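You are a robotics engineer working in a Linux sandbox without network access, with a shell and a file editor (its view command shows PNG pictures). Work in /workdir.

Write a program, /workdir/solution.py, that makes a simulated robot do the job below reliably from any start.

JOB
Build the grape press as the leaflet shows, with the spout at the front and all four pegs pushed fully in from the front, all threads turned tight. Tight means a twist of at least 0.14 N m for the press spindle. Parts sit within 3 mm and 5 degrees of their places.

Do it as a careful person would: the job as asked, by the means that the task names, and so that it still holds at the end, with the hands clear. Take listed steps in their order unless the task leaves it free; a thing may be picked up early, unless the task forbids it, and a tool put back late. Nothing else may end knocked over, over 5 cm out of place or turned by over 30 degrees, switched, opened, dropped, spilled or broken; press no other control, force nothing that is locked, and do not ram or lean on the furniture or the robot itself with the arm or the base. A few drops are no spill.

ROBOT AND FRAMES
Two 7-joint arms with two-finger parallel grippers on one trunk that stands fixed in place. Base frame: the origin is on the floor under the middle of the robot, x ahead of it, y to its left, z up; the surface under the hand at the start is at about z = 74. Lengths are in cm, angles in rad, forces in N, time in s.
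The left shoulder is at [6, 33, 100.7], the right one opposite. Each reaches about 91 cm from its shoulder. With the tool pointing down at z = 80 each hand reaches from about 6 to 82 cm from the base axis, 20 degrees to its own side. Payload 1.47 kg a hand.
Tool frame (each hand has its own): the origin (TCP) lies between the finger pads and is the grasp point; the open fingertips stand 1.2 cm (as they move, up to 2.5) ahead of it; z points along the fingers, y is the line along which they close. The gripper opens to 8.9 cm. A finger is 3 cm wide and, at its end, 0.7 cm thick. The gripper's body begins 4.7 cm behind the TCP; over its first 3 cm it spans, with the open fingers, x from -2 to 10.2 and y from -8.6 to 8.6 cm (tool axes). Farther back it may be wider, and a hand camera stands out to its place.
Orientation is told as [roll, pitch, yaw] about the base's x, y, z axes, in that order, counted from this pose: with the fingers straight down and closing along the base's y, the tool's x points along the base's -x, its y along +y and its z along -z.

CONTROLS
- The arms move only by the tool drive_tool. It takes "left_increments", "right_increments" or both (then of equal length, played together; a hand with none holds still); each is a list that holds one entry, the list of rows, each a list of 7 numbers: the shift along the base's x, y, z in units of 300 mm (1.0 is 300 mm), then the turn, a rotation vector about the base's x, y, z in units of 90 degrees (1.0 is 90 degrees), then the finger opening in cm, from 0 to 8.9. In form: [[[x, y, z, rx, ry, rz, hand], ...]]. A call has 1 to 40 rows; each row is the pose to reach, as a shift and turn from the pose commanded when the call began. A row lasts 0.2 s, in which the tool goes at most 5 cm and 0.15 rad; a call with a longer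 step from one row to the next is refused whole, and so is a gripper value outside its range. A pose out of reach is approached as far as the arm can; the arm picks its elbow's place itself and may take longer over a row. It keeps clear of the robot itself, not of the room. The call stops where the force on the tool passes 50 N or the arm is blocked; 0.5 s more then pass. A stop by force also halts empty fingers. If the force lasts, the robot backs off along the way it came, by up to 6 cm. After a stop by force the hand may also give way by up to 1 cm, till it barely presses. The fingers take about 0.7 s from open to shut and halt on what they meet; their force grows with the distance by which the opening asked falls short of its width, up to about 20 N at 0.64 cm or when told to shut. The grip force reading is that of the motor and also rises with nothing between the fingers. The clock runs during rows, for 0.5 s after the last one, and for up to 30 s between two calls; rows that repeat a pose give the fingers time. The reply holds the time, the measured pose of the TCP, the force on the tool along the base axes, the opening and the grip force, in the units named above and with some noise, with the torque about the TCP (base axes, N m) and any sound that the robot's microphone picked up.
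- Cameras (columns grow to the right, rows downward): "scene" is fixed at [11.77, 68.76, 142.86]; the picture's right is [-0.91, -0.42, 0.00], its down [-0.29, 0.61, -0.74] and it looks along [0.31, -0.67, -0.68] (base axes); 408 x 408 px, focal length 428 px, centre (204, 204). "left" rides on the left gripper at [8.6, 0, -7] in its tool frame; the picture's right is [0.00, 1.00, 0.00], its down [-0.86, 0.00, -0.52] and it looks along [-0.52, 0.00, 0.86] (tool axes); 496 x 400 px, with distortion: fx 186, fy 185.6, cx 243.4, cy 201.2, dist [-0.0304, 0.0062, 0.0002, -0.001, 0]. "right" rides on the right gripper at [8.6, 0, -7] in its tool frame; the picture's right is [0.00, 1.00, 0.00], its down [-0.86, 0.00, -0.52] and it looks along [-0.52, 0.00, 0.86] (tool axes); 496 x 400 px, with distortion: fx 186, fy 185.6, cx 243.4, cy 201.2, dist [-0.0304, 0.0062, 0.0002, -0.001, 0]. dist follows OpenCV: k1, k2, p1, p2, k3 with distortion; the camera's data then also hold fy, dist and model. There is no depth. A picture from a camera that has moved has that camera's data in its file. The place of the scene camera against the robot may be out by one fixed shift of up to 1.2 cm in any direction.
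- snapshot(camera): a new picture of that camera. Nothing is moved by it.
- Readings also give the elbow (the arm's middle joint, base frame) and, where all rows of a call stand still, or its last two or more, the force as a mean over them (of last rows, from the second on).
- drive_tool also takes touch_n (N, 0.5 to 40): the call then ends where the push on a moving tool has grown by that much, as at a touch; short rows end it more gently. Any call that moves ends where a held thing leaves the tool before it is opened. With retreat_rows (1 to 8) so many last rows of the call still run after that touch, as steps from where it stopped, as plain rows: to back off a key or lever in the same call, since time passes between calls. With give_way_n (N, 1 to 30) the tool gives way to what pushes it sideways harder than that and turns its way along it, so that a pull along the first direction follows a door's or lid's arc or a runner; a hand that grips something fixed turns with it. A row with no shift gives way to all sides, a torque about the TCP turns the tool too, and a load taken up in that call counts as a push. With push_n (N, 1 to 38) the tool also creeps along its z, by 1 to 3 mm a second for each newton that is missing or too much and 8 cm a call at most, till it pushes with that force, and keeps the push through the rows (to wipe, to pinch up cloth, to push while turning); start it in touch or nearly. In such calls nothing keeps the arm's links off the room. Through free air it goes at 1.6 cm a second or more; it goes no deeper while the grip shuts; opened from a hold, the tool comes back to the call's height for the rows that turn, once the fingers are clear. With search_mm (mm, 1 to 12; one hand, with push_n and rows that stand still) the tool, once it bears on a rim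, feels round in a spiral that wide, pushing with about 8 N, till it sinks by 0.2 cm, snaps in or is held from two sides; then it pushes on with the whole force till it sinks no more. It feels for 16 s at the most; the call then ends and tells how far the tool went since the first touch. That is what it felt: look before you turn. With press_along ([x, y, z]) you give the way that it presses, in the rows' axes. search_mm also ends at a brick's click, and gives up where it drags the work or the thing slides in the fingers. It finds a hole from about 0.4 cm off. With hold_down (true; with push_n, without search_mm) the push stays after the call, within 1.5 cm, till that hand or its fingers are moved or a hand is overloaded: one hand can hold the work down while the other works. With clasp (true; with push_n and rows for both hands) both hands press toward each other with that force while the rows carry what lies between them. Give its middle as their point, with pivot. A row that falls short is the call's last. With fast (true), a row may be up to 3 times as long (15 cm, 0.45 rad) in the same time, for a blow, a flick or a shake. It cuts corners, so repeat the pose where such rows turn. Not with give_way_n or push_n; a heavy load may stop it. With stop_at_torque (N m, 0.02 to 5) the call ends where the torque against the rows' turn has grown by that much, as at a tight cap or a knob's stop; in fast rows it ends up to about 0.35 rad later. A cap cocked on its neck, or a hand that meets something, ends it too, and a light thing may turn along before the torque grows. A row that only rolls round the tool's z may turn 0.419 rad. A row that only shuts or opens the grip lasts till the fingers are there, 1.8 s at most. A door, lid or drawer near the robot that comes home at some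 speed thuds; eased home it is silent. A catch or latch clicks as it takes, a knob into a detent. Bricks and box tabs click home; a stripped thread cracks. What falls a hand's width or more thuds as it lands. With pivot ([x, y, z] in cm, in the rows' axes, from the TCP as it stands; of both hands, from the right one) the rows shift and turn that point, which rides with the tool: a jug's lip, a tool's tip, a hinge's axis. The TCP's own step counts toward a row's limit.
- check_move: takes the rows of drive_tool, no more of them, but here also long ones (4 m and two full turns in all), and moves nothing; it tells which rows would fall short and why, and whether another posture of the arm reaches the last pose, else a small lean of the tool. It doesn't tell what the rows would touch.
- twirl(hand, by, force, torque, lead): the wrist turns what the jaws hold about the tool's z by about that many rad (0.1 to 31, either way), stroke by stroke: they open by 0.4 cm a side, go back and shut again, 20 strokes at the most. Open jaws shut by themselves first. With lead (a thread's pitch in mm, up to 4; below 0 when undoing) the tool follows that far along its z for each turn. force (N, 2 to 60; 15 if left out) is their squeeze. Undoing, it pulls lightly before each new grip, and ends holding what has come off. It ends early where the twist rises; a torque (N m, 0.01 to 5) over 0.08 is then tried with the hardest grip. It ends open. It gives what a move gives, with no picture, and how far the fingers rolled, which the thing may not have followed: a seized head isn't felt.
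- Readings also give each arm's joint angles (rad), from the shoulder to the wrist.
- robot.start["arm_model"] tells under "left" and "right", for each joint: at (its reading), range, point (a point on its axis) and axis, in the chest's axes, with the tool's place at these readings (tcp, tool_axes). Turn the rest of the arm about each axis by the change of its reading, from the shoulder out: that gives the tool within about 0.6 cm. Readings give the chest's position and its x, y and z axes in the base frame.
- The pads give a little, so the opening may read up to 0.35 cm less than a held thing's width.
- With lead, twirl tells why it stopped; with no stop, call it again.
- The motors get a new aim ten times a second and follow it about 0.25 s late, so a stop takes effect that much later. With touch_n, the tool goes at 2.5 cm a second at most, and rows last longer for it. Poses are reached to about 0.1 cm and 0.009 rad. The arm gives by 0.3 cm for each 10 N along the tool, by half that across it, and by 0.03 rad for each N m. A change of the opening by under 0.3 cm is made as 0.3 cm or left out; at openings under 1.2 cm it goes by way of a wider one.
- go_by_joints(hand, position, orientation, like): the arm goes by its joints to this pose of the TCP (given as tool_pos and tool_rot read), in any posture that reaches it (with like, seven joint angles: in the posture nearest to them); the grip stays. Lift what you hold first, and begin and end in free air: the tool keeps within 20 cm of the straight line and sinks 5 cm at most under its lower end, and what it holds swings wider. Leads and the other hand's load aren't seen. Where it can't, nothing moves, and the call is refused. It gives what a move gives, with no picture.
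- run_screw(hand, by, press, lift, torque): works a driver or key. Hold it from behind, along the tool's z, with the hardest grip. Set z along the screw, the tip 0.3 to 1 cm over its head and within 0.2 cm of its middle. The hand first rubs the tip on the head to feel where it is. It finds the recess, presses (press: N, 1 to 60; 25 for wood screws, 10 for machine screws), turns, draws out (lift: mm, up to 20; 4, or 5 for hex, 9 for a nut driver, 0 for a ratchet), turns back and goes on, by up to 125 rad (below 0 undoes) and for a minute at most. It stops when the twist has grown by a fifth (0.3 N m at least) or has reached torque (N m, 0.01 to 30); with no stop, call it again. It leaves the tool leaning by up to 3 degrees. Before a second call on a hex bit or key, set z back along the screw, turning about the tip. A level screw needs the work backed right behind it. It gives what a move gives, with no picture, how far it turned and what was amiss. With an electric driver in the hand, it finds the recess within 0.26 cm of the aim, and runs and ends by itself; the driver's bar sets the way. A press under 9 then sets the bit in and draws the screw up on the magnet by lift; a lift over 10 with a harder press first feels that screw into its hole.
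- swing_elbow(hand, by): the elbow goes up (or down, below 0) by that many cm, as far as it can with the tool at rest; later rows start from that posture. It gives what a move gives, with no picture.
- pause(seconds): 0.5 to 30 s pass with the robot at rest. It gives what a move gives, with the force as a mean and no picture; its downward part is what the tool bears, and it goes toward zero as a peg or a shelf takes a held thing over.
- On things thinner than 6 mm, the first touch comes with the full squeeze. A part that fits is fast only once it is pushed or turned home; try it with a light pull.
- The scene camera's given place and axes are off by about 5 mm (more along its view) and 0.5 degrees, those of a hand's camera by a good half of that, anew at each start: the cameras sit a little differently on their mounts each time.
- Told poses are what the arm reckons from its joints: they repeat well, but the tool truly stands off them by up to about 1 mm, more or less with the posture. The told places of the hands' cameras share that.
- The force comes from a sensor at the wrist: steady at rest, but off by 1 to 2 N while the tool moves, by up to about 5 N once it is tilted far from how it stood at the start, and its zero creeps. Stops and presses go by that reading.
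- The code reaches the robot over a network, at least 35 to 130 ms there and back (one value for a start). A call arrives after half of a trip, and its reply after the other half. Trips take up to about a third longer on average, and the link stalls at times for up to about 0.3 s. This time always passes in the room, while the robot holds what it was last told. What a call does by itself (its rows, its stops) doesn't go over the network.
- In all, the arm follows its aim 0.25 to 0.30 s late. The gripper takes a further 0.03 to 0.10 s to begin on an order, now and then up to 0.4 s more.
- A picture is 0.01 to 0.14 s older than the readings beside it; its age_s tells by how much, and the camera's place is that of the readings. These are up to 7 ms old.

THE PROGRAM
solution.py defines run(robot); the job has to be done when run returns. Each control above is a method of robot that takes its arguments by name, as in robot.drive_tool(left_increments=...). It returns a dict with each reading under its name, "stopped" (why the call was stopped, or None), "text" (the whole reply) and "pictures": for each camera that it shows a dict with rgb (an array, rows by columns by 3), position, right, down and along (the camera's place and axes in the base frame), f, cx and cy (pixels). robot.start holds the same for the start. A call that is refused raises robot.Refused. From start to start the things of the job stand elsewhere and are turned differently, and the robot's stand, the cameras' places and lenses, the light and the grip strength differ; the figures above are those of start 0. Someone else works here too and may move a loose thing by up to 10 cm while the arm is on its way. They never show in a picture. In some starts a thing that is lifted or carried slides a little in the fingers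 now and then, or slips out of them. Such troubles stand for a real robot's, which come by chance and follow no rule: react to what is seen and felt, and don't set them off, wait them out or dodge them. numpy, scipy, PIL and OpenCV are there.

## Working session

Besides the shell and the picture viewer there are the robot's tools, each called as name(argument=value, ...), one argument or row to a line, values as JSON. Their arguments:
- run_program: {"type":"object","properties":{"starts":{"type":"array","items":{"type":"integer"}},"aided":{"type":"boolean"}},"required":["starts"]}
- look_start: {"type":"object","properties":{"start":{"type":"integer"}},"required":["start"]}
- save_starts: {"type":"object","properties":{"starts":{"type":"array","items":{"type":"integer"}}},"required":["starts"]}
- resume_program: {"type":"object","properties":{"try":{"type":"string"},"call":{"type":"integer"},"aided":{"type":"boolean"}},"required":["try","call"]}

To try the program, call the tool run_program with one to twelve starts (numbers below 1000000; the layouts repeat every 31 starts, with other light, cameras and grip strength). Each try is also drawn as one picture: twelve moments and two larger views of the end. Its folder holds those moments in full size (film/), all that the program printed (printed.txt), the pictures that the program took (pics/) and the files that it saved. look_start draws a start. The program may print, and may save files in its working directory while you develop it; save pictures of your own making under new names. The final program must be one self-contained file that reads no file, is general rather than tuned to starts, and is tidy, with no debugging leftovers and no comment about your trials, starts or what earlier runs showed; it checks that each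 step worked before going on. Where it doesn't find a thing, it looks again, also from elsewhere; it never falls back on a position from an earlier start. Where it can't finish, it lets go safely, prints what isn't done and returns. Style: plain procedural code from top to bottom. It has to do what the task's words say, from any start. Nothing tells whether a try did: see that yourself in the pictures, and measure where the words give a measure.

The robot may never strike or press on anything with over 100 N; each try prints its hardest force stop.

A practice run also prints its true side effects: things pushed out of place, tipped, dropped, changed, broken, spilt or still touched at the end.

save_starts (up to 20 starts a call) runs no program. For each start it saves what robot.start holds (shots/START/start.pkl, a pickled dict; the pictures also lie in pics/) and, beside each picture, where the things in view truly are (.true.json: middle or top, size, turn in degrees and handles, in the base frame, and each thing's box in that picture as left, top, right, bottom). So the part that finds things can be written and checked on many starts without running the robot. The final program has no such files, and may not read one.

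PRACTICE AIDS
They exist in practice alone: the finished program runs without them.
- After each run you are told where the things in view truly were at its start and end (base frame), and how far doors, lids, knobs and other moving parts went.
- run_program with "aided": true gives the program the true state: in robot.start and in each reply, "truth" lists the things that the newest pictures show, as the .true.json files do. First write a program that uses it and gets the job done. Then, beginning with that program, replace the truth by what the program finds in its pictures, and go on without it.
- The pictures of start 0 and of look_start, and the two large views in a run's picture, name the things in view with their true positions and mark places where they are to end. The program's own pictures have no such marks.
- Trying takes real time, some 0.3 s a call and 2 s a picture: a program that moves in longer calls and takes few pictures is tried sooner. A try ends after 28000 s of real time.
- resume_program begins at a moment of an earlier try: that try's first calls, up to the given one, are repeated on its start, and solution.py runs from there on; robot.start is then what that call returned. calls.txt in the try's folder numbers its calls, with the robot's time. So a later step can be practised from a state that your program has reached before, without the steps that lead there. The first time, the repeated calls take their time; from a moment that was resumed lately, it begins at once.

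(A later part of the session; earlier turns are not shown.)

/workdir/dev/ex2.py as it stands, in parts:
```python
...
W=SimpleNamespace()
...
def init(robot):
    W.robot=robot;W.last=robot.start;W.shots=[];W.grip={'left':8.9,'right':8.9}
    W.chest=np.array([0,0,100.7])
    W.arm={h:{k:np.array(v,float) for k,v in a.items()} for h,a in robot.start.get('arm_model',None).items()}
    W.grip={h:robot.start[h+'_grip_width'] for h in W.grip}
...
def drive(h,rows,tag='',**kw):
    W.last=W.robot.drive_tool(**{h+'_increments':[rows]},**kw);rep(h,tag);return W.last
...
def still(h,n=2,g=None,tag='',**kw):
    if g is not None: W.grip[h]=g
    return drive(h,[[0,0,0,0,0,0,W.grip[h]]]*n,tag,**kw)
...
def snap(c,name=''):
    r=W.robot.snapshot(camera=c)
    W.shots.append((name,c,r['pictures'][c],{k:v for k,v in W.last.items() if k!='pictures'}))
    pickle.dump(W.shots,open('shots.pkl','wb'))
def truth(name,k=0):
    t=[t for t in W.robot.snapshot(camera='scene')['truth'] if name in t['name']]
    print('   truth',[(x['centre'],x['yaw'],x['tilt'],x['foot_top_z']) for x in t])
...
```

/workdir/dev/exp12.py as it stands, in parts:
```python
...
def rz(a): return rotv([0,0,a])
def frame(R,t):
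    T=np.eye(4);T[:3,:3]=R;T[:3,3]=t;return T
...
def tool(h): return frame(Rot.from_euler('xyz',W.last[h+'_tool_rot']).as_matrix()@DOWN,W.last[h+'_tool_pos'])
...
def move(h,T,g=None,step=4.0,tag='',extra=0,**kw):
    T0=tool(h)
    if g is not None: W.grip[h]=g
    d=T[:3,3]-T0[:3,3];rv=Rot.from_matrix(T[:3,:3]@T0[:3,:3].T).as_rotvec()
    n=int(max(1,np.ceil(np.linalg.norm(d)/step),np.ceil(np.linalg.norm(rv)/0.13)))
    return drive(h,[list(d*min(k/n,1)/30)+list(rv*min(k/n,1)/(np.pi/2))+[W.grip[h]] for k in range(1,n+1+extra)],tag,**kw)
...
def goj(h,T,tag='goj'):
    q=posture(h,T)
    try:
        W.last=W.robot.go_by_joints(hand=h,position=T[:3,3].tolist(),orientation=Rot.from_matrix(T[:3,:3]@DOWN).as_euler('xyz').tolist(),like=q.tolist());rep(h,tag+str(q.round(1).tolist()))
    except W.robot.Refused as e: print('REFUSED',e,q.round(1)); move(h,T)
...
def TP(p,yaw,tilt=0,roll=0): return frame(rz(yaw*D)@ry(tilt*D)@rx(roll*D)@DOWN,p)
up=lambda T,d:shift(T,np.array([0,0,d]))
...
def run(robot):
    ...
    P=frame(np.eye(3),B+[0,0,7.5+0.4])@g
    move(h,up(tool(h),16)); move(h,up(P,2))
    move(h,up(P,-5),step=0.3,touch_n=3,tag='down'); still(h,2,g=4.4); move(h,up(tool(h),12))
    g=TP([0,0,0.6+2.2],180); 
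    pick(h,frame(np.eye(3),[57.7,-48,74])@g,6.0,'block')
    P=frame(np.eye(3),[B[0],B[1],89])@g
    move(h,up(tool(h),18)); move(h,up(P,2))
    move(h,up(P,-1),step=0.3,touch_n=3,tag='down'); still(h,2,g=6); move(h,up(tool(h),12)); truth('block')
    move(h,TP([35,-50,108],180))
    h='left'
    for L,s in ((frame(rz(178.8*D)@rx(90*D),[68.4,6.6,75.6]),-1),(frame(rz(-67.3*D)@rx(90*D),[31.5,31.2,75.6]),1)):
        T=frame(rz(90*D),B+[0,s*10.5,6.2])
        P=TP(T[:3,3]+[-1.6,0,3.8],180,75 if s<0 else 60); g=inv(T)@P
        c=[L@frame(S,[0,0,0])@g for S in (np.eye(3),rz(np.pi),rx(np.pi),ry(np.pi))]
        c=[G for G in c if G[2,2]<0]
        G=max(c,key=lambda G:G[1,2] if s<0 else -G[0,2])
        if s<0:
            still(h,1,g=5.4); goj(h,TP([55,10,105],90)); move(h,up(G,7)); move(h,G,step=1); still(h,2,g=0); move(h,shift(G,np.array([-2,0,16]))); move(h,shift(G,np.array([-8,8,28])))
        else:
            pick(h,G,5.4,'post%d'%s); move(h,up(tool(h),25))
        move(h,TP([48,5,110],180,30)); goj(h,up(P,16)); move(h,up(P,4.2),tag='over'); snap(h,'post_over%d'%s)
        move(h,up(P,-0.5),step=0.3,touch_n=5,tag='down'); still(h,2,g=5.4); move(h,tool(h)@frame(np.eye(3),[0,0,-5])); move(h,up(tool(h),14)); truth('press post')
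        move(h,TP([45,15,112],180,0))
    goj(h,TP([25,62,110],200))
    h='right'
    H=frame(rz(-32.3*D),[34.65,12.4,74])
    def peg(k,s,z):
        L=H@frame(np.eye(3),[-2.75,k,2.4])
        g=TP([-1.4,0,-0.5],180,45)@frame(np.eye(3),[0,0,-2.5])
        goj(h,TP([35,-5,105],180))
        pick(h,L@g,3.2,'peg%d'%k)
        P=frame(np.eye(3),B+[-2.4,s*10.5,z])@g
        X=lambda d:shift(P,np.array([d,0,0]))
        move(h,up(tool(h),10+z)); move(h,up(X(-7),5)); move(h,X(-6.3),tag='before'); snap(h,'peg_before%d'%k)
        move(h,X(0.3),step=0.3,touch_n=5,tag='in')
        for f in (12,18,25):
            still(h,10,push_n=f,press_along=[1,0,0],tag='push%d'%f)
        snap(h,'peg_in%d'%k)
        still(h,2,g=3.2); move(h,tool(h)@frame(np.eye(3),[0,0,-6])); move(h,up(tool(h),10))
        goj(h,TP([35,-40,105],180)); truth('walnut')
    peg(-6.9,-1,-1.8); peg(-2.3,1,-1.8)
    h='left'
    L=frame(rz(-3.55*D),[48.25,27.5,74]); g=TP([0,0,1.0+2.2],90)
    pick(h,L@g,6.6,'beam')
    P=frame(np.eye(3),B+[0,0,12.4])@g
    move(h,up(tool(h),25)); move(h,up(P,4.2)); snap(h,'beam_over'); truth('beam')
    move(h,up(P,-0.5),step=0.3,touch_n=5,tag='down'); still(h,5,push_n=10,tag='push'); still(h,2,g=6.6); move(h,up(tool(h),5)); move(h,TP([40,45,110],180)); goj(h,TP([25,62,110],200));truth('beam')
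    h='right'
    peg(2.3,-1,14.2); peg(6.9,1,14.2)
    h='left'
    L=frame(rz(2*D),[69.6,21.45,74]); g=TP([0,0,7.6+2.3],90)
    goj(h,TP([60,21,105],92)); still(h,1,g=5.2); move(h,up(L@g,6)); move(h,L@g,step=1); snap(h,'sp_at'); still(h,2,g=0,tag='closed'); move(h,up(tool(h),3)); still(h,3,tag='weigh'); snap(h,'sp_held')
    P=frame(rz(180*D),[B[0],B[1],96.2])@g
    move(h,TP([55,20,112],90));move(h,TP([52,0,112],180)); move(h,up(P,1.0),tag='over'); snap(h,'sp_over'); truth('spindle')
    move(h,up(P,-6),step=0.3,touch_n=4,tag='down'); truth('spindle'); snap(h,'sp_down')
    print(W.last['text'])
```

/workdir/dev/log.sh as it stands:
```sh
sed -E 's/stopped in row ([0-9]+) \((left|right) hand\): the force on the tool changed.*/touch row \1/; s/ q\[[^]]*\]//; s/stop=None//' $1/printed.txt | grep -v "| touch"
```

run_program(
  starts=[0],
  aided=true,
)

```text
start 0: the program ran to its end; ended at 373 s after 236 calls; force stops 0; side effects: wp screw is still touched; picture: runs/012_start0/film.png
truly, at the start (base frame, cm): must pan middle [41.7, -36.9, 75.0], turned 21.0 degrees; grape basket middle [60.1, -24.4, 77.7], turned -32.0 degrees; pressing plate middle [39.0, -60.3, 76.1], turned -150.0 degrees; thrust block middle [57.7, -48.0, 75.2], turned -55.0 degrees; press beam middle [48.2, 27.5, 75.9], turned 86.0 degrees; press post middle [31.5, 31.2, 75.6], turned -67.0 degrees; walnut peg middle [37.4, 18.7, 76.5], turned -122.0 degrees; walnut peg middle [32.5, 10.9, 76.5], turned -122.0 degrees; press post middle [68.4, 6.6, 75.6], turned 179.0 degrees; walnut peg middle [35.0, 14.8, 76.5], turned -122.0 degrees; walnut peg middle [30.1, 7.0, 76.5], turned -122.0 degrees; press spindle middle [69.6, 21.4, 78.8], turned 92.0 degrees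; peg holder middle [34.6, 12.4, 75.3], turned -122.0 degrees; post holder middle [59.5, 17.0, 75.9], turned -90.0 degrees
truly, at the end (base frame, cm): must pan middle [48.8, -12.0, 81.0], turned -90.0 degrees; grape basket middle [50.1, -12.1, 84.1], turned -92.0 degrees; pressing plate middle [50.1, -12.0, 87.7], turned -150.0 degrees; thrust block middle [50.1, -12.0, 90.2], turned -55.0 degrees; press beam middle [50.0, -12.0, 94.3], turned 90.0 degrees; press post middle [50.0, -1.5, 86.2], turned -90.0 degrees; walnut peg middle [37.4, 18.7, 76.5], turned -122.0 degrees; walnut peg middle [32.5, 10.9, 76.5], turned -122.0 degrees; press post middle [50.0, -22.5, 86.2], turned -89.0 degrees; walnut peg middle [35.0, 14.8, 76.5], turned -122.0 degrees; walnut peg middle [30.1, 7.0, 76.5], turned -122.0 degrees; press spindle middle [50.0, -12.0, 99.2], turned -89.0 degrees; press leaflet middle [84.9, -11.4, 87.3], turned -92.0 degrees; peg holder middle [34.6, 12.4, 75.3], turned -122.0 degrees; post holder middle [59.5, 17.0, 75.9], turned -90.0 degrees
1.4, -0.0, 1.0, -1.3] stop=None
[closed] t357.8 p[69.65, 21.46, 83.82] r[0.0, 0.0, 1.604] F[0.1, 0.5, 0.5] M[-0.06, 0.0, -0.01] w3.18 gf20.0 q[0.2, 0.7, 0.0, 1.4, -0.0, 1.0, -1.3] stop=None
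[] t358.7 p[69.69, 21.53, 86.88] r[0.0, 0.0, 1.604] F[0.2, 0.2, 0.5] M[-0.01, 0.01, -0.01] w3.18 gf19.8 q[0.2, 0.7, 0.0, 1.3, -0.0, 1.1, -1.3] stop=None
[weigh] t359.9 p[69.66, 21.5, 86.81] r[0.0, 0.0, 1.604] F[0.3, 0.4, 0.3] M[-0.03, 0.04, -0.01] w3.18 gf19.5 q[0.2, 0.7, 0.0, 1.3, -0.0, 1.1, -1.3] stop=None
[] t363.1 p[55.04, 19.91, 111.92] r[0.005, 0.003, 1.576] F[0.0, 0.4, 0.4] M[-0.05, -0.01, -0.01] w3.18 gf19.4 q[0.2, 0.1, 0.1, 1.4, -0.0, 1.6, -1.3] stop=None
[] t366.3 p[52.07, -0.01, 112.05] r[-0.002, -0.004, 3.14] F[0.2, 0.2, 0.6] M[-0.02, 0.02, -0.01] w3.18 gf19.7 q[0.6, 0.4, 0.1, 1.1, -0.0, 1.7, 0.6] stop=None
[over] t369.5 p[50.03, -12.01, 107.03] r[-0.002, 0.0, -1.573] F[0.2, 0.4, 0.2] M[-0.05, 0.02, -0.01] w3.18 gf19.8 q[0.8, 0.7, -0.1, 0.8, 0.0, 1.7, 2.3] stop=None
   truth [([50.0, -12.0, 102.1], -89.0, 1, [97.2, 107.0])]
[down] t372.7 p[49.99, -11.96, 104.12] r[0.0, 0.0, -1.571] F[0.0, -0.3, 0.6] M[-0.03, -0.09, 0.0] w3.18 gf20.2 q[0.8, 0.6, -0.1, 1.0, 0.0, 1.5, 2.3] stop=stopped in row 12 (left hand): the force on the tool changed by as much as was asked; the commanded pose now lies on the row's line, as far along as the tool got
    | stopped in row 12 (left hand): the force on the tool changed by as much as was asked; the commanded pose now lies on the row's line, as far along as the tool got
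   truth [([50.0, -12.0, 99.2], -89.0, 0, [94.3, 104.0])]
t: 372.7
left_tool_pos: [49.99, -11.96, 104.12]
left_tool_rot: [0.0, 0.0, -1.571]
left_wrist_force: [0.0, -0.3, 0.6]
left_torque: [-0.03, -0.09, 0.0]
left_grip_width: 3.18
left_grip_force: 20.2
left_joint angles: [0.841, 0.602, -0.08, 0.995, 0.045, 1.548, 2.346]
left_elbow: [20.2, 17.71, 121.9]
right_tool_pos: [35.02, -40.04, 104.98]
right_tool_rot: [0.002, 0.0, -3.14]
right_wrist_force: [0.2, 0.4, -0.4]
right_torque: [-0.07, 0.02, 0.01]
right_grip_width: 3.18
right_grip_force: 0.0
right_joint angles: [-0.239, -0.621, 0.002, 2.354, 0.0, 1.408, -0.239]
right_elbow: [-6.39, -29.99, 127.6]
left joints allow a turn about the tool's z of: [5.585, -0.698]
chest position: [-0.0, 0.0, 100.69]
chest axes: [[1.0, 0.0, 0.0], [0.0, 1.0, 0.0], [0.0, 0.0, 1.0]]
stopped in row 12 (left hand): the force on the tool changed by as much as was asked; the commanded pose now lies on the row's line, as far along as the tool got
```

```bash
cd /workdir && sh dev/log.sh runs/012_start0 | sed -n 85,150p | cut -c1-260; tail -5 runs/012_start0/calls.txt
```

```text
   truth []
[] t153.0 p[44.98, 14.89, 112.01] r[0.005, 0.002, 3.138] F[-0.2, 0.3, 0.2] M[-0.04, -0.03, -0.01] w5.44 gf0.1 
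[goj[-1.0, -0.4, -0.0, 2.1, -0.0, 1.5, -0.6]] t156.1 p[25.01, 62.05, 110.01] r[0.002, -0.002, -2.792] F[0.0, 0.0, 0.4] M[0.02, -0.01, 0.0] w5.44 gf0.0 
[goj[0.8, -0.3, 0.0, 2.1, 0.0, 1.3, 0.8]] t159.1 p[35.01, -5.06, 105.07] r[0.002, 0.002, 3.138] F[0.1, 0.4, -0.4] M[-0.06, 0.01, 0.0] w5.99 gf0.1 
[] t161.1 p[34.96, -4.97, 104.97] r[0.002, 0.002, 3.138] F[0.0, 0.5, -0.5] M[-0.07, 0.0, 0.0] w3.18 gf0.0 
REFUSED it found no way there; nothing moved [ 1.5  0.3  0.   1.9 -0.7  1.4  2.3]
[] t163.4 p[26.92, 8.15, 94.0] r[0.028, 0.702, 2.66] F[-0.7, 1.1, -0.6] M[-0.17, -0.14, -0.07] w3.18 gf0.1 
    | right hand out of reach, approached as far as the arm can: row 8 (row 8: the arm would meet the other arm; short by 2.2 cm and 0.105 rad)
[] t164.2 p[26.92, 8.14, 94.0] r[0.028, 0.702, 2.658] F[-0.7, 1.2, -0.4] M[-0.15, -0.12, -0.07] w3.18 gf0.1 
    | right hand out of reach, approached as far as the arm can: row 1 (row 1: the arm would meet the other arm; short by 3.6 cm and 0.035 rad)
[at] t165.0 p[26.94, 8.17, 93.87] r[0.028, 0.702, 2.658] F[-0.5, 1.1, -0.6] M[-0.15, -0.11, -0.06] w3.18 gf0.0 
    | right hand out of reach, approached as far as the arm can: row 1 (row 1: the arm would meet the other arm; short by 0.8 cm and 0.0 rad)
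[closed] t166.5 p[26.94, 8.17, 93.87] r[0.028, 0.702, 2.658] F[-0.6, 1.2, -0.5] M[-0.16, -0.11, -0.07] w0.0 gf15.7 
[lift] t167.7 p[26.94, 8.12, 96.88] r[0.028, 0.7, 2.658] F[-0.1, 1.2, -0.4] M[-0.16, -0.05, -0.09] w0.0 gf16.2 
[weigh] t169.2 p[26.93, 8.12, 96.85] r[0.03, 0.702, 2.66] F[-0.2, 1.2, -0.3] M[-0.17, -0.05, -0.09] w0.0 gf16.1 
[] t170.6 p[26.94, 8.14, 105.11] r[0.03, 0.7, 2.66] F[-0.4, 1.1, -0.4] M[-0.15, -0.09, -0.06] w0.0 gf16.6 
[] t174.0 p[37.54, -22.4, 84.38] r[-0.005, 0.787, 3.137] F[-0.3, 1.8, 0.0] M[-0.19, -0.04, -0.18] w0.0 gf16.1 
[before] t175.8 p[38.07, -22.57, 79.57] r[-0.005, 0.787, 3.135] F[-0.2, 1.6, 0.0] M[-0.17, -0.02, -0.15] w0.0 gf16.3 
[in] t181.1 p[44.8, -22.56, 79.41] r[0.005, 0.791, -3.142] F[-0.9, 1.7, -0.3] M[-0.2, -0.11, -0.2] w0.0 gf16.3 
[push12] t183.8 p[44.81, -22.53, 79.39] r[0.007, 0.784, -3.135] F[-11.4, 2.1, 4.7] M[-0.2, -0.18, -0.19] w0.0 gf16.1 
[push18] t186.4 p[44.82, -22.53, 79.39] r[0.007, 0.78, -3.135] F[-17.1, 1.2, 7.7] M[-0.22, -0.23, -0.23] w0.0 gf16.4 
[push25] t189.0 p[44.82, -22.53, 79.4] r[0.007, 0.778, -3.133] F[-24.9, 0.7, 12.0] M[-0.22, -0.27, -0.24] w0.0 gf16.3 
[] t190.9 p[44.78, -22.49, 79.33] r[0.007, 0.776, -3.135] F[-2.3, 2.7, -1.2] M[-0.16, -0.02, -0.18] w3.15 gf0.0 
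[] t191.9 p[41.98, -22.53, 83.68] r[0.003, 0.787, -3.138] F[-0.8, 1.2, -0.1] M[-0.12, -0.09, -0.13] w3.18 gf0.1 
[] t193.2 p[41.99, -22.56, 93.75] r[0.005, 0.786, -3.138] F[-0.6, 1.2, 0.0] M[-0.15, -0.06, -0.14] w3.18 gf0.0 
[goj[-0.2, -0.6, -0.0, 2.4, -0.0, 1.4, -0.2]] t195.8 p[34.98, -40.0, 105.05] r[0.002, 0.002, 3.142] F[0.0, 0.1, -0.5] M[-0.03, 0.0, 0.0] w3.18 gf0.1 
   truth []
[goj[0.8, -0.3, 0.0, 2.1, 0.0, 1.3, 0.8]] t198.0 p[34.95, -4.99, 104.97] r[0.002, 0.0, 3.14] F[-0.3, -0.2, -0.4] M[0.01, -0.05, 0.01] w3.18 gf0.1 
[] t198.8 p[34.98, -5.04, 104.99] r[0.002, 0.0, 3.14] F[-0.2, -0.1, -0.2] M[0.0, -0.05, 0.0] w3.18 gf0.0 
REFUSED it found no way there; nothing moved [ 1.4  0.4  0.   1.7 -0.7  1.4  2.2]
[] t201.3 p[29.24, 11.09, 94.35] r[0.03, 0.681, 2.676] F[-0.5, 1.0, -0.4] M[-0.13, -0.09, -0.05] w3.18 gf0.0 
    | right hand out of reach, approached as far as the arm can: row 8 (row 8: the arm would meet the other arm; short by 3.2 cm and 0.122 rad)
[] t202.1 p[29.27, 11.05, 94.37] r[0.03, 0.681, 2.676] F[-0.4, 1.0, -0.3] M[-0.14, -0.07, -0.06] w3.18 gf0.1 
    | right hand out of reach, approached as far as the arm can: row 1 (row 1: the arm would meet the other arm; short by 3.7 cm and 0.035 rad)
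[at] t202.9 p[29.27, 11.06, 94.38] r[0.03, 0.681, 2.676] F[-0.6, 1.0, -0.2] M[-0.13, -0.08, -0.04] w3.18 gf0.1 
    | right hand out of reach, approached as far as the arm can: row 1 (row 1: the arm would meet the other arm; short by 1.0 cm and 0.0 rad)
[closed] t204.4 p[29.27, 11.06, 94.37] r[0.03, 0.681, 2.676] F[-0.4, 1.0, -0.3] M[-0.14, -0.08, -0.05] w0.0 gf17.0 
[lift] t205.6 p[29.32, 11.06, 97.36] r[0.028, 0.679, 2.673] F[-0.4, 1.2, -0.4] M[-0.16, -0.09, -0.06] w0.0 gf15.9 
[weigh] t207.1 p[29.31, 11.06, 97.33] r[0.03, 0.681, 2.676] F[-0.3, 1.1, -0.4] M[-0.15, -0.07, -0.06] w0.0 gf15.9 
[] t208.3 p[29.3, 11.07, 105.5] r[0.03, 0.677, 2.676] F[-0.2, 1.2, -0.5] M[-0.17, -0.06, -0.08] w0.0 gf15.9 
[] t210.5 p[37.48, -1.51, 84.51] r[0.002, 0.791, 3.142] F[-0.4, 1.9, -0.2] M[-0.19, -0.06, -0.19] w0.0 gf16.4 
[before] t211.6 p[38.14, -1.45, 79.48] r[-0.004, 0.785, 3.137] F[-0.8, 1.4, -0.7] M[-0.15, -0.12, -0.14] w0.0 gf16.7 
[in] t216.8 p[44.81, -1.58, 79.49] r[0.007, 0.787, -3.142] F[-0.3, 1.4, -0.4] M[-0.16, -0.07, -0.15] w0.0 gf16.6 
[push12] t219.5 p[44.84, -1.48, 79.44] r[0.011, 0.784, -3.134] F[-11.7, -1.9, 4.3] M[-0.2, -0.11, -0.25] w0.0 gf16.1 
[push18] t222.1 p[44.84, -1.48, 79.44] r[0.012, 0.782, -3.133] F[-19.4, -4.4, 7.5] M[-0.19, -0.16, -0.32] w0.0 gf16.3 
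[push25] t224.7 p[44.84, -1.48, 79.43] r[0.014, 0.78, -3.129] F[-25.2, -5.5, 9.8] M[-0.22, -0.18, -0.36] w0.0 gf16.8 
[] t227.2 p[44.8, -1.41, 79.41] r[0.014, 0.778, -3.129] F[-1.6, 2.4, -0.2] M[-0.17, -0.04, -0.18] w3.15 gf0.1 
[] t229.1 p[42.06, -1.48, 83.73] r[0.009, 0.787, -3.133] F[0.1, 1.7, -0.2] M[-0.18, -0.01, -0.17] w3.18 gf0.0 
[] t230.3 p[42.08, -1.47, 93.72] r[0.007, 0.785, -3.133] F[-0.2, 1.6, -0.7] M[-0.18, -0.1, -0.17] w3.18 gf0.0 
[goj[-0.2, -0.6, -0.0, 2.4, -0.0, 1.4, -0.2]] t233.4 p[35.03, -39.99, 105.05] r[0.0, 0.002, 3.138] F[0.2, 0.6, -0.4] M[-0.1, 0.03, 0.01] w3.18 gf0.1 
   truth []
[] t234.5 p[25.03, 62.03, 110.0] r[0.002, -0.003, -2.792] F[0.1, -0.2, 0.3] M[0.05, 0.02, -0.01] w6.62 gf0.2 
[goj[0.1, -0.1, -0.0, 2.3, 0.0, 1.0, -1.5]] t236.8 p[48.23, 27.43, 92.12] r[0.005, -0.002, 1.51] F[-0.1, 0.4, 0.4] M[-0.05, -0.01, 0.0] w6.62 gf0.1 
[] t238.0 p[48.22, 27.55, 81.3] r[-0.002, 0.002, 1.512] F[-0.1, 0.2, 0.5] M[-0.01, -0.01, 0.0] w6.62 gf0.1 
[at] t239.6 p[48.26, 27.56, 77.13] r[-0.002, 0.002, 1.503] F[0.1, -0.1, 0.5] M[0.04, 0.02, 0.0] w6.62 gf0.0 
[closed] t241.1 p[48.26, 27.48, 77.16] r[0.0, 0.002, 1.505] F[0.1, 0.8, 0.6] M[0.06, -0.02, 0.04] w4.81 gf19.9 
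[lift] t242.3 p[48.25, 27.54, 80.12] r[0.0, 0.002, 1.505] F[0.0, 0.3, -2.7] M[-0.03, 0.02, -0.01] w4.81 gf19.5 
[weigh] t243.7 p[48.27, 27.53, 80.16] r[0.0, 0.002, 1.505] F[0.4, 0.1, -2.5] M[0.0, 0.05, -0.02] w4.81 gf20.2 
[] t246.0 p[48.27, 27.53, 105.16] r[0.0, 0.002, 1.505] F[0.2, 0.4, -2.8] M[-0.04, 0.02, -0.01] w4.81 gf20.0 
[] t248.6 p[50.13, -12.04, 99.81] r[-0.009, 0.0, 1.569] F[1.0, 0.0, -2.1] M[0.0, 0.12, -0.01] w4.81 gf19.5 
   truth []
[down] t252.8 p[50.07, -11.99, 95.54] r[0.002, -0.002, 1.569] F[0.4, -0.1, -1.3] M[0.08, -0.02, -0.02] w4.81 gf20.1 stop=touch row 16
[push] t254.4 p[50.04, -12.0, 95.54] r[0.0, 0.0, 1.569] F[-2.2, 3.2, 8.3] M[0.14, 0.07, -0.01] w4.81 gf20.2 
[] t256.5 p[50.02, -12.0, 95.53] r[0.002, -0.002, 1.569] F[-0.2, -0.2, 0.7] M[0.05, -0.03, -0.01] w6.59 gf0.1 
[] t257.6 p[49.95, -11.95, 99.93] r[0.0, 0.0, 1.569] F[-0.2, 0.0, 1.1] M[0.02, -0.01, -0.01] w6.59 gf0.0 
[] t261.3 p[39.95, 45.03, 109.96] r[0.007, -0.004, -3.136] F[0.2, -0.2, 0.5] M[0.04, 0.03, -0.02] w6.55 gf0.1 
228 369.6 s snapshot
229 369.7 s snapshot
230 372.7 s drive_tool
231 372.8 s snapshot
232 372.8 s snapshot
```

```bash
cd /workdir && cat dev/ex2.py > solution.py && cat >> solution.py <<'E'
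def run(robot):
    init(robot); h='left'
    for k in range(6):
        drive(h,[[0,0,0,0,0,-(i+1)*0.2/(np.pi/2),0] for i in range(4)],push_n=4,stop_at_torque=0.2,tag='turn'); truth('spindle')
    snap(h,'sp_turned')
    still(h,2,g=4.2); truth('spindle')
    print(W.last['text'])
E
```

```text
(no output)
```

resume_program(
  try="012_start0",
  call=230,
  aided=true,
)

```text
start 0: the program ran to its end; ended at 375 s after 15 calls; force stops 0; side effects: none; picture: runs/013_start0/film.png
truly, at the start (base frame, cm): must pan middle [41.7, -36.9, 75.0], turned 21.0 degrees; grape basket middle [60.1, -24.4, 77.7], turned -32.0 degrees; pressing plate middle [39.0, -60.3, 76.1], turned -150.0 degrees; thrust block middle [57.7, -48.0, 75.2], turned -55.0 degrees; press beam middle [48.2, 27.5, 75.9], turned 86.0 degrees; press post middle [31.5, 31.2, 75.6], turned -67.0 degrees; walnut peg middle [37.4, 18.7, 76.5], turned -122.0 degrees; walnut peg middle [32.5, 10.9, 76.5], turned -122.0 degrees; press post middle [68.4, 6.6, 75.6], turned 179.0 degrees; walnut peg middle [35.0, 14.8, 76.5], turned -122.0 degrees; walnut peg middle [30.1, 7.0, 76.5], turned -122.0 degrees; press spindle middle [69.6, 21.4, 78.8], turned 92.0 degrees; peg holder middle [34.6, 12.4, 75.3], turned -122.0 degrees; post holder middle [59.5, 17.0, 75.9], turned -90.0 degrees
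truly, at the end (base frame, cm): must pan middle [48.8, -12.0, 81.0], turned -90.0 degrees; grape basket middle [50.1, -12.1, 84.1], turned -92.0 degrees; pressing plate middle [50.1, -12.0, 87.7], turned -150.0 degrees; thrust block middle [50.1, -12.0, 90.2], turned -55.0 degrees; press beam middle [50.0, -12.0, 94.3], turned 90.0 degrees; press post middle [50.0, -1.5, 86.2], turned -90.0 degrees; walnut peg middle [37.4, 18.7, 76.5], turned -122.0 degrees; walnut peg middle [32.5, 10.9, 76.5], turned -122.0 degrees; press post middle [50.0, -22.5, 86.2], turned -90.0 degrees; walnut peg middle [35.0, 14.8, 76.5], turned -122.0 degrees; walnut peg middle [30.1, 7.0, 76.5], turned -122.0 degrees; press spindle middle [50.0, -12.0, 98.6], turned -5.0 degrees; press leaflet middle [84.9, -11.4, 87.3], turned -92.0 degrees; peg holder middle [34.6, 12.4, 75.3], turned -122.0 degrees; post holder middle [59.5, 17.0, 75.9], turned -90.0 degrees
[turn] t366.2 p[49.93, -11.98, 104.07] r[0.002, 0.0, -2.372] F[0.0, -0.5, 3.9] M[0.04, 0.07, 0.03] w3.18 gf20.1 q[0.8, 0.6, 0.0, 1.0, -0.0, 1.5, 1.6] stop=None
   truth [([49.9, -12.0, 99.1], -135.0, 0, [94.2, 103.9])]
[turn] t367.7 p[49.92, -11.98, 103.97] r[-0.002, 0.002, 3.11] F[0.5, 0.1, 4.2] M[0.01, 0.07, 0.02] w3.18 gf19.7 q[0.7, 0.6, 0.2, 1.0, -0.1, 1.5, 0.8] stop=None
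   truth [([49.9, -12.0, 99.0], 179.0, 0, [94.1, 103.8])]
[turn] t369.1 p[49.95, -11.96, 103.87] r[-0.002, 0.0, 2.313] F[1.0, 0.1, 3.3] M[0.05, -0.17, 0.0] w3.18 gf19.5 q[0.6, 0.6, 0.3, 1.0, -0.2, 1.5, 0.0] stop=None
   truth [([50.0, -12.0, 98.9], 133.0, 0, [94.0, 103.7])]
[turn] t370.6 p[49.96, -11.95, 103.8] r[0.0, 0.0, 1.509] F[0.4, 0.2, 3.3] M[0.0, -0.04, 0.01] w3.18 gf19.9 q[0.6, 0.6, 0.4, 1.0, -0.2, 1.6, -0.7] stop=None
   truth [([50.0, -12.0, 98.8], 87.0, 0, [93.9, 103.6])]
[turn] t372.1 p[49.93, -11.98, 103.7] r[-0.002, -0.002, 0.712] F[0.2, -0.4, 3.4] M[0.0, -0.03, 0.03] w3.18 gf19.9 q[0.5, 0.6, 0.5, 1.0, -0.3, 1.6, -1.5] stop=None
   truth [([49.9, -12.0, 98.7], 41.0, 0, [93.8, 103.6])]
[turn] t373.7 p[49.95, -11.99, 103.61] r[0.004, -0.002, -0.087] F[0.4, 0.0, 3.4] M[0.04, 0.04, 0.03] w3.18 gf19.8 q[0.4, 0.7, 0.7, 1.0, -0.4, 1.6, -2.3] stop=None
   truth [([50.0, -12.0, 98.6], -4.0, 0, [93.8, 103.5])]
[] t375.1 p[49.95, -11.96, 103.54] r[0.002, -0.002, -0.089] F[-0.2, 0.2, 0.6] M[-0.01, -0.04, -0.01] w4.14 gf0.2 q[0.4, 0.7, 0.7, 1.0, -0.4, 1.6, -2.3] stop=None
   truth [([50.0, -12.0, 98.6], -5.0, 0, [93.8, 103.5])]
t: 375.1
left_tool_pos: [49.95, -11.96, 103.54]
left_tool_rot: [0.002, -0.002, -0.089]
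left_wrist_force: [-0.2, 0.2, 0.6]
left_mean force: [0.04, 0.23, 1.17]
left_torque: [-0.01, -0.04, -0.01]
left_grip_width: 4.14
left_grip_force: 0.2
left_joint angles: [0.436, 0.668, 0.653, 1.012, -0.389, 1.569, -2.253]
left_elbow: [24.1, 21.11, 121.1]
right_tool_pos: [35.07, -40.0, 105.01]
right_tool_rot: [-0.001, 0.0, 3.138]
right_wrist_force: [0.1, 0.5, 0.0]
right_mean force: [0.1, 0.66, 0.0]
right_torque: [-0.09, 0.01, 0.01]
right_grip_width: 3.18
right_grip_force: 0.0
right_joint angles: [-0.239, -0.62, 0.002, 2.354, 0.003, 1.408, -0.236]
right_elbow: [-6.37, -30.02, 127.6]
left joints allow a turn about the tool's z of: [0.873, -5.585]
chest position: [0.0, 0.01, 100.7]
chest axes: [[1.0, 0.0, 0.0], [0.0, 1.0, 0.0], [0.0, 0.0, 1.0]]
```

```bash
cd /workdir && python - <<'E'
s=open('dev/exp12.py').read()
s=s.replace("    move(h,TP([35,-50,108],180))\n","    move(h,TP([35,-50,108],180)); goj(h,TP([25,-62,110],160))\n")
s=s.replace("    goj(h,TP([25,62,110],200))\n    h='right'","")
s=s.replace("goj(h,TP([35,-5,105],180))","goj(h,TP([40,10,105],180))")
s=s.replace("goj(h,TP([35,-40,105],180)); truth('walnut')","move(h,TP([38,0,108],180,20)); truth('walnut')")
s=s.replace("move(h,TP([40,45,110],180)); goj(h,TP([25,62,110],200));truth('beam')\n    h='right'","truth('beam'); move(h,TP([40,10,110],180))")
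s=s.replace("P=frame(rz(180*D),[B[0],B[1],96.2])@g","P=frame(rz(180*D),[B[0],B[1],96.2])@g")
s=s.replace("    print(W.last['text'])\n","""    for k in range(12):
        r=drive(h,[[0,0,0,0,0,-(i+1)*np.pi/16/(np.pi/2),0] for i in range(16)],push_n=4,stop_at_torque=0.1,tag='turn'); truth('spindle'); truth('plate')
        if r['stopped']: break
        still(h,2,g=4.4); move(h,up(tool(h),3.2)); drive(h,[[0,0,0,0,0,(i+1)*np.pi/8/(np.pi/2),4.4] for i in range(8)]); move(h,up(tool(h),-3.2),step=1); still(h,2,g=0)
    still(h,4,tag='hold')
    print(W.last['text'])
""")
open('solution.py','w').write(s)
E
cp solution.py dev/exp14.py
```

```text
(no output)
```

run_program(
  starts=[0],
  aided=true,
)

```text
start 0: the program crashed; ended at 343 s after 230 calls; force stops 0; side effects: none; picture: runs/014_start0/film.png
truly, at the start (base frame, cm): must pan middle [41.7, -36.9, 75.0], turned 21.0 degrees; grape basket middle [60.1, -24.4, 77.7], turned -32.0 degrees; pressing plate middle [39.0, -60.3, 76.1], turned -150.0 degrees; thrust block middle [57.7, -48.0, 75.2], turned -55.0 degrees; press beam middle [48.2, 27.5, 75.9], turned 86.0 degrees; press post middle [31.5, 31.2, 75.6], turned -67.0 degrees; walnut peg middle [37.4, 18.7, 76.5], turned -122.0 degrees; walnut peg middle [32.5, 10.9, 76.5], turned -122.0 degrees; press post middle [68.4, 6.6, 75.6], turned 179.0 degrees; walnut peg middle [35.0, 14.8, 76.5], turned -122.0 degrees; walnut peg middle [30.1, 7.0, 76.5], turned -122.0 degrees; press spindle middle [69.6, 21.4, 78.8], turned 92.0 degrees; peg holder middle [34.6, 12.4, 75.3], turned -122.0 degrees; post holder middle [59.5, 17.0, 75.9], turned -90.0 degrees
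truly, at the end (base frame, cm): must pan middle [48.7, -12.1, 81.0], turned -90.0 degrees; grape basket middle [50.2, -12.1, 84.1], turned -91.0 degrees; pressing plate middle [32.5, -63.3, 76.1], turned -155.0 degrees; thrust block middle [50.1, -12.0, 86.8], turned -57.0 degrees; press beam middle [50.6, -12.6, 93.7], turned 90.0 degrees; press post middle [50.3, -1.8, 86.3], turned -90.0 degrees; walnut peg middle [31.3, -4.1, 74.7], turned 86.0 degrees; walnut peg middle [49.4, -1.6, 78.3], turned -90.0 degrees; press post middle [68.4, 6.6, 75.6], turned 179.0 degrees; walnut peg middle [35.0, 14.8, 76.5], turned -122.0 degrees; walnut peg middle [49.4, -22.6, 78.1], turned -90.0 degrees; press spindle middle [69.6, 21.4, 78.8], turned 92.0 degrees; post holder middle [59.5, 17.0, 75.9], turned -90.0 degrees; peg holder middle [34.6, 12.3, 75.3], turned -122.0 degrees
[] t338.1 p[51.49, 12.9, 105.39] r[-0.077, 0.145, 2.196] F[-0.2, 0.4, 0.8] M[-0.02, -0.01, -0.02] w0.0 gf16.5 q[-0.2, 0.9, 1.6, 1.2, 2.1, -1.7, -3.1] stop=None
    | left hand out of reach, approached as far as the arm can: row 1 (row 1: joint 6, 7 at its end (1 is at the shoulder); short by 2.6 cm and 0.0 rad)
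[weigh] t339.4 p[51.5, 12.91, 105.37] r[-0.077, 0.145, 2.196] F[-0.2, 0.4, 0.7] M[-0.01, -0.01, -0.01] w0.0 gf16.5 q[-0.2, 0.9, 1.6, 1.2, 2.1, -1.7, -3.1] stop=None
[] t340.3 p[51.48, 12.99, 105.35] r[-0.077, 0.145, 2.196] F[0.1, 0.2, 0.7] M[0.0, 0.03, -0.02] w0.0 gf16.6 q[-0.2, 0.9, 1.6, 1.2, 2.1, -1.7, -3.1] stop=None
    | left hand out of reach, approached as far as the arm can: row 1 (row 1: joint 6, 7 at its end (1 is at the shoulder); short by 1.7 cm and 0.105 rad)
[] t341.6 p[51.48, 9.56, 107.05] r[-0.045, 0.122, 2.447] F[-0.2, 0.5, 0.7] M[-0.05, -0.03, 0.0] w0.0 gf16.0 q[0.2, 0.8, 0.9, 0.8, 2.5, -1.7, -3.1] stop=None
    | left hand out of reach, approached as far as the arm can: row 3 (row 3: joint 6, 7 at its end (1 is at the shoulder); short by 1.7 cm and 0.105 rad)
[over] t342.9 p[51.24, 7.8, 106.99] r[-0.033, 0.124, 2.641] F[0.0, 0.7, 0.4] M[-0.06, -0.01, -0.02] w0.0 gf15.9 q[0.5, 0.8, 0.2, 0.6, 2.9, -1.7, -3.1] stop=None
    | left hand out of reach, approached as far as the arm can: row 2 (row 2: joint 6, 7 at its end (1 is at the shoulder); short by 0.7 cm and 0.07 rad)
   truth [([69.6, 21.4, 78.8], 92.0, 0, [74.0, 83.7])]
Traceback (most recent call last):
  File "solution.py", line 156, in run
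    move(h,up(P,-6),step=0.3,touch_n=4,tag='down'); truth('spindle'); snap(h,'sp_down')
    ~~~~^^^^^^^^^^^^^^^^^^^^^^^^^^^^^^^^^^^^^^^^^^
  File "solution.py", line 64, in move
    return drive(h,[list(d*min(k/n,1)/30)+list(rv*min(k/n,1)/(np.pi/2))+[W.grip[h]] for k in range(1,n+1+extra)],tag,**kw)
  File "solution.py", line 58, in drive
    W.last=W.robot.drive_tool(**{h+'_increments':[rows]},**kw);rep(h,tag);return W.last
           ~~~~~~~~~~~~~~~~~~^^^^^^^^^^^^^^^^^^^^^^^^^^^^^^^^^
Refused: the rows must be a list of 1 to 40 entries
```

```bash
cd /workdir && cat runs/014_start0/printed.txt | sed -E 's/stopped in row ([0-9]+) \((left|right) hand\): the force on the tool changed.*/touch row \1/; s/ M\[[^]]*\]//; s/stop=None//' | grep -v "| touch" | sed -n '30,92p' | cut -c1-230
```

```text
[] t51.2 p[39.04, -60.28, 81.81] r[0.0, 0.0, -3.14] F[0.0, -0.1, -0.3] w4.96 gf0.0 q[-0.6, 0.1, -0.1, 2.4, 0.0, 0.6, -0.7] 
[at] t52.9 p[38.97, -60.29, 77.69] r[0.002, 0.0, -3.14] F[0.3, -0.1, 0.2] w4.96 gf0.1 q[-0.6, 0.2, -0.1, 2.4, 0.0, 0.5, -0.7] 
[closed] t54.4 p[38.97, -60.29, 77.71] r[0.002, 0.0, -3.14] F[0.3, -0.1, 0.3] w0.0 gf15.0 q[-0.6, 0.2, -0.1, 2.4, 0.0, 0.5, -0.7] 
[lift] t55.6 p[38.98, -60.24, 80.75] r[0.002, 0.0, -3.14] F[0.0, 0.1, -0.3] w0.0 gf14.5 q[-0.6, 0.1, -0.1, 2.4, 0.0, 0.6, -0.7] 
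[weigh] t57.0 p[38.99, -60.25, 80.75] r[0.002, 0.0, -3.14] F[0.1, 0.1, -0.2] w0.0 gf15.1 q[-0.6, 0.1, -0.1, 2.4, 0.0, 0.6, -0.7] 
[] t58.5 p[38.96, -60.21, 96.78] r[0.002, 0.002, -3.14] F[0.0, -0.1, -0.2] w0.0 gf14.8 q[-0.6, -0.1, -0.1, 2.2, -0.0, 1.1, -0.7] 
[] t61.7 p[50.07, -12.0, 93.68] r[0.004, -0.002, -3.14] F[-0.1, 0.4, 0.0] w0.0 gf14.7 q[-0.2, 0.1, 0.6, 2.0, -0.1, 1.0, 0.5] 
[down] t66.6 p[50.11, -12.08, 88.04] r[-0.005, -0.004, 3.135] F[-0.1, 0.1, -0.1] w0.0 gf15.1 q[-0.1, 0.2, 0.6, 2.1, -0.1, 0.9, 0.5] stop=touch row 22
[] t68.0 p[50.05, -12.13, 88.0] r[-0.007, -0.004, 3.135] F[0.2, 0.1, 0.1] w4.37 gf0.0 q[-0.1, 0.2, 0.6, 2.1, -0.1, 0.9, 0.5] 
[] t69.2 p[50.03, -12.08, 99.98] r[-0.007, -0.002, 3.136] F[0.2, 0.4, -0.8] w4.37 gf0.1 q[-0.2, 0.0, 0.6, 1.9, -0.0, 1.2, 0.5] 
[] t70.3 p[50.02, -12.03, 100.08] r[-0.007, -0.002, 3.136] F[0.1, -0.2, 0.0] w5.96 gf0.1 q[-0.2, 0.0, 0.6, 1.9, -0.0, 1.2, 0.5] 
[goj[-0.3, 0.3, -0.0, 1.8, 0.0, 1.0, -0.3]] t72.8 p[57.75, -47.88, 91.83] r[-0.002, 0.004, 3.141] F[0.2, 0.3, -0.2] w5.96 gf0.0 q[-0.3, 0.3, 0.0, 1.8, 0.0, 1.0, -0.3] 
[] t74.8 p[57.67, -48.19, 80.82] r[0.002, -0.002, 3.14] F[0.1, 0.3, -0.4] w5.96 gf0.1 q[-0.3, 0.4, 0.0, 2.0, -0.0, 0.8, -0.3] 
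[at] t76.4 p[57.76, -47.94, 76.79] r[0.002, -0.002, 3.142] F[0.2, 0.4, 0.3] w5.96 gf0.0 q[-0.3, 0.5, 0.0, 2.0, -0.0, 0.7, -0.3] 
[closed] t77.9 p[57.73, -47.94, 76.79] r[0.004, -0.002, 3.14] F[0.1, 0.3, 0.2] w4.14 gf20.3 q[-0.3, 0.5, 0.0, 2.0, -0.0, 0.7, -0.3] 
[lift] t79.1 p[57.71, -47.93, 79.81] r[0.002, -0.002, 3.14] F[-0.5, 0.4, -0.5] w4.14 gf19.8 q[-0.3, 0.5, 0.0, 2.0, -0.0, 0.7, -0.3] 
[weigh] t80.5 p[57.7, -47.93, 79.78] r[0.004, -0.002, 3.14] F[-0.3, 0.4, -0.5] w4.14 gf19.6 q[-0.3, 0.5, 0.0, 2.0, -0.0, 0.7, -0.3] 
[] t82.2 p[57.64, -47.93, 97.75] r[0.002, -0.003, 3.142] F[-0.1, 0.2, -0.7] w4.14 gf20.2 q[-0.3, 0.2, -0.0, 1.7, -0.0, 1.2, -0.3] 
[] t84.9 p[50.1, -12.05, 93.8] r[-0.006, 0.002, -3.135] F[-0.1, 0.1, -0.8] w4.14 gf19.7 q[0.1, 0.1, 0.3, 2.0, -0.0, 1.0, 0.5] 
[down] t87.7 p[50.08, -11.95, 90.82] r[0.005, -0.003, 3.14] F[0.3, 0.0, -0.5] w4.14 gf19.5 q[0.1, 0.1, 0.3, 2.1, -0.1, 1.0, 0.5] 
[] t88.9 p[50.08, -11.95, 90.83] r[0.005, -0.003, 3.14] F[0.2, -0.1, -0.1] w5.99 gf0.0 q[0.1, 0.1, 0.3, 2.1, -0.1, 1.0, 0.5] 
[] t90.1 p[50.05, -11.96, 102.79] r[0.005, -0.003, 3.14] F[-0.5, -0.1, -0.4] w5.99 gf0.1 q[0.1, 0.0, 0.3, 1.8, -0.0, 1.3, 0.5] 
   truth [([50.1, -12.0, 86.8], -57.0, 0, [85.6, 88.0])]
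[] t93.8 p[35.07, -49.87, 107.96] r[0.002, 0.004, 3.14] F[-0.2, 0.4, 0.1] w5.99 gf0.0 q[-0.2, -0.5, -0.3, 2.2, -0.1, 1.5, -0.4] 
[goj[-1.0, -0.4, -0.0, 2.1, -0.0, 1.5, -0.6]] t95.6 p[25.09, -61.95, 109.98] r[-0.001, 0.0, 2.793] F[-0.3, 0.2, -0.2] w5.99 gf0.0 q[-1.0, -0.4, 0.0, 2.1, 0.0, 1.5, -0.7] 
[] t96.8 p[35.0, 45.02, 108.01] r[-0.002, -0.001, 3.142] F[-0.1, 0.1, 0.2] w5.4 gf0.2 q[-0.4, -0.6, -0.0, 2.2, -0.0, 1.5, -0.4] 
[goj[0.4, 0.2, -0.0, 1.5, 0.0, 1.4, -1.1]] t99.4 p[55.0, 10.18, 104.99] r[0.0, -0.002, 1.57] F[0.1, -0.2, 0.1] w5.4 gf0.1 q[0.5, 0.2, -0.0, 1.5, 0.0, 1.4, -1.1] 
[] t102.0 p[68.29, 2.78, 84.45] r[-0.007, -0.253, 1.548] F[-0.2, -0.3, 1.5] w5.4 gf0.0 q[0.6, 1.3, -0.3, 0.4, 0.1, 1.6, -1.1] 
[] t103.6 p[68.15, 2.67, 84.22] r[-0.003, -0.253, 1.547] F[0.2, 0.3, -0.2] w5.4 gf0.0 q[0.6, 1.3, -0.3, 0.4, 0.1, 1.6, -1.1] 
    | left hand out of reach, approached as far as the arm can: row 1 (row 1: the arm is stretched; short by 0.9 cm and 0.0 rad)
[] t105.0 p[68.16, 2.68, 84.22] r[-0.003, -0.253, 1.547] F[0.0, 0.2, 0.5] w0.0 gf16.0 q[0.6, 1.3, -0.3, 0.4, 0.1, 1.6, -1.1] 
[] t106.4 p[66.63, 2.86, 91.17] r[-0.007, -0.265, 1.557] F[0.2, -0.3, 0.2] w0.0 gf16.3 q[0.6, 1.2, -0.3, 0.4, 0.1, 1.7, -1.1] 
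    | left hand out of reach, approached as far as the arm can: row 3 (row 3: the arm is stretched; short by 2.0 cm and 0.0 rad)
[] t108.3 p[60.23, 10.84, 105.19] r[-0.002, -0.262, 1.55] F[0.1, -0.1, 0.5] w0.0 gf16.3 q[0.7, 0.5, -0.3, 1.1, -0.1, 1.6, -1.2] 
[] t111.8 p[48.11, 5.0, 109.98] r[0.004, 0.533, 3.138] F[0.4, 0.1, 0.6] w0.0 gf16.3 q[0.9, -0.2, -0.1, 2.1, -0.5, 0.9, 0.9] 
[goj[1.2, 0.5, -0.0, 1.6, -1.5, 1.1, 2.0]] t113.8 p[48.41, -22.49, 105.99] r[-0.011, 1.309, 3.136] F[0.1, 0.1, 0.4] w0.0 gf15.4 q[1.2, 0.5, -0.0, 1.6, -1.5, 1.1, 2.0] 
[over] t115.2 p[48.44, -22.48, 94.18] r[0.003, 1.311, 3.14] F[-0.3, 0.1, 0.5] w0.0 gf16.3 q[1.2, 0.6, -0.0, 1.6, -1.6, 1.1, 2.2] 
[down] t119.0 p[48.46, -22.56, 89.59] r[0.007, 1.309, -3.142] F[0.0, 0.2, 0.8] w0.0 gf16.1 q[1.2, 0.7, -0.0, 1.6, -1.6, 1.1, 2.3] 
[] t120.7 p[48.45, -22.56, 89.54] r[0.005, 1.309, -3.136] F[-0.2, 0.2, 0.6] w5.4 gf0.0 q[1.2, 0.7, -0.0, 1.6, -1.6, 1.1, 2.3] 
[] t121.7 p[44.03, -22.44, 90.74] r[0.005, 1.309, -3.136] F[0.0, 0.3, 0.7] w5.4 gf0.1 q[1.3, 0.7, -0.0, 1.7, -1.6, 1.2, 2.3] 
    | left hand out of reach, approached as far as the arm can: row 2 (row 2: the arm would meet the other arm; short by 0.4 cm and 0.0 rad)
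[] t122.5 p[44.06, -22.48, 90.75] r[0.007, 1.309, -3.135] F[-0.1, 0.0, 0.2] w5.4 gf0.0 q[1.3, 0.7, -0.0, 1.7, -1.6, 1.2, 2.3] 
    | left hand out of reach, approached as far as the arm can: row 1 (row 1: the arm would meet the other arm; short by 3.5 cm and 0.0 rad)
   truth [([31.5, 31.2, 75.6], -67.0, 90, [74.0, 77.2]), ([68.4, 6.6, 75.6], 179.0, 90, [74.0, 77.2])]
[] t125.4 p[44.96, 14.86, 111.91] r[0.005, 0.0, 3.136] F[0.1, -0.4, 0.1] w5.4 gf0.1 q[0.8, -0.2, -0.3, 1.8, -0.0, 1.5, 0.5] 
[] t126.2 p[44.93, 14.95, 111.99] r[0.003, 0.0, 3.138] F[0.3, -0.2, 0.1] w5.4 gf0.1 q[0.8, -0.2, -0.3, 1.8, -0.0, 1.5, 0.5] 
[goj[-0.1, -0.1, -0.0, 2.3, 0.1, 1.5, 0.2]] t128.1 p[34.99, 32.68, 92.17] r[0.004, -0.526, -2.744] F[-0.1, -0.4, 0.1] w5.4 gf0.1 q[-0.1, -0.1, -0.0, 2.3, 0.1, 1.5, 0.2] 
[] t129.4 p[36.86, 33.42, 80.68] r[-0.002, -0.524, -2.745] F[-0.2, -0.2, -0.1] w5.4 gf0.1 q[-0.1, 0.2, -0.0, 2.4, 0.2, 1.1, 0.2] 
[at] t131.0 p[34.94, 32.64, 77.18] r[0.0, -0.522, -2.745] F[-0.3, 0.1, -0.1] w5.4 gf0.1 q[-0.1, 0.2, -0.0, 2.4, 0.2, 1.0, 0.2] 
[closed] t132.5 p[35.03, 32.67, 77.17] r[0.0, -0.522, -2.745] F[-0.6, -0.4, 0.3] w3.59 gf20.4 q[-0.1, 0.2, -0.0, 2.4, 0.2, 1.0, 0.2] 
[lift] t133.7 p[35.0, 32.69, 80.2] r[0.0, -0.52, -2.745] F[-0.3, -0.2, -1.2] w3.59 gf19.8 q[-0.1, 0.1, -0.0, 2.4, 0.2, 1.1, 0.2] 
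[weigh] t135.1 p[34.99, 32.67, 80.18] r[0.0, -0.52, -2.745] F[0.0, -0.2, -1.4] w3.59 gf19.4 q[-0.1, 0.1, -0.0, 2.4, 0.2, 1.1, 0.2] 
[] t137.2 p[34.95, 32.71, 105.17] r[-0.002, -0.522, -2.744] F[0.0, 0.2, -1.5] w3.59 gf19.5 q[-0.1, -0.2, -0.0, 2.0, 0.1, 1.8, 0.3] 
[] t139.6 p[48.06, 4.97, 109.99] r[-0.005, 0.52, 3.142] F[0.3, -0.1, -0.5] w3.59 gf20.0 q[0.1, -0.3, 0.6, 2.1, -0.2, 0.9, 0.8] 
[goj[0.9, -0.1, 0.0, 2.2, -1.3, 0.8, 1.8]] t141.8 p[48.42, -1.52, 105.98] r[0.002, 1.045, -3.138] F[0.1, 0.1, -0.4] w3.59 gf20.0 q[0.9, -0.1, 0.0, 2.2, -1.3, 0.8, 1.8] 
[over] t143.0 p[48.47, -1.49, 94.21] r[-0.007, 1.049, 3.131] F[-0.2, 0.4, -0.5] w3.59 gf19.8 q[0.8, 0.1, 0.1, 2.3, -1.6, 0.7, 2.2] 
[down] t147.0 p[48.44, -1.52, 90.08] r[0.004, 1.053, -3.138] F[0.0, -0.1, 0.5] w3.59 gf20.0 q[0.8, 0.2, 0.1, 2.3, -1.7, 0.8, 2.3] stop=touch row 16
[] t148.2 p[48.44, -1.53, 90.08] r[0.004, 1.053, -3.14] F[0.1, 0.0, 0.2] w5.44 gf0.2 q[0.8, 0.2, 0.1, 2.3, -1.7, 0.8, 2.3] 
[] t149.4 p[44.04, -1.49, 92.56] r[0.004, 1.053, -3.14] F[0.0, 0.4, 0.6] w5.44 gf0.1 q[0.9, 0.0, 0.1, 2.4, -1.6, 0.8, 2.3] 
[] t150.8 p[44.06, -1.45, 106.54] r[0.004, 1.051, -3.14] F[0.2, 0.2, 0.8] w5.44 gf0.0 q[0.9, -0.2, 0.1, 2.3, -1.3, 0.8, 1.8] 
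   truth []
[] t153.3 p[45.03, 14.92, 111.96] r[-0.002, -0.004, -3.136] F[0.1, 0.1, 0.5] w5.44 gf0.1 q[0.9, -0.2, -0.5, 1.8, -0.1, 1.5, 0.5] 
[goj[0.6, -0.2, 0.0, 2.0, 0.0, 1.3, 0.6]] t154.7 p[39.98, 9.96, 105.02] r[0.004, 0.002, 3.14] F[0.2, -0.1, 0.1] w5.44 gf0.0 q[0.6, -0.2, 0.0, 2.0, 0.0, 1.3, 0.6] 
```

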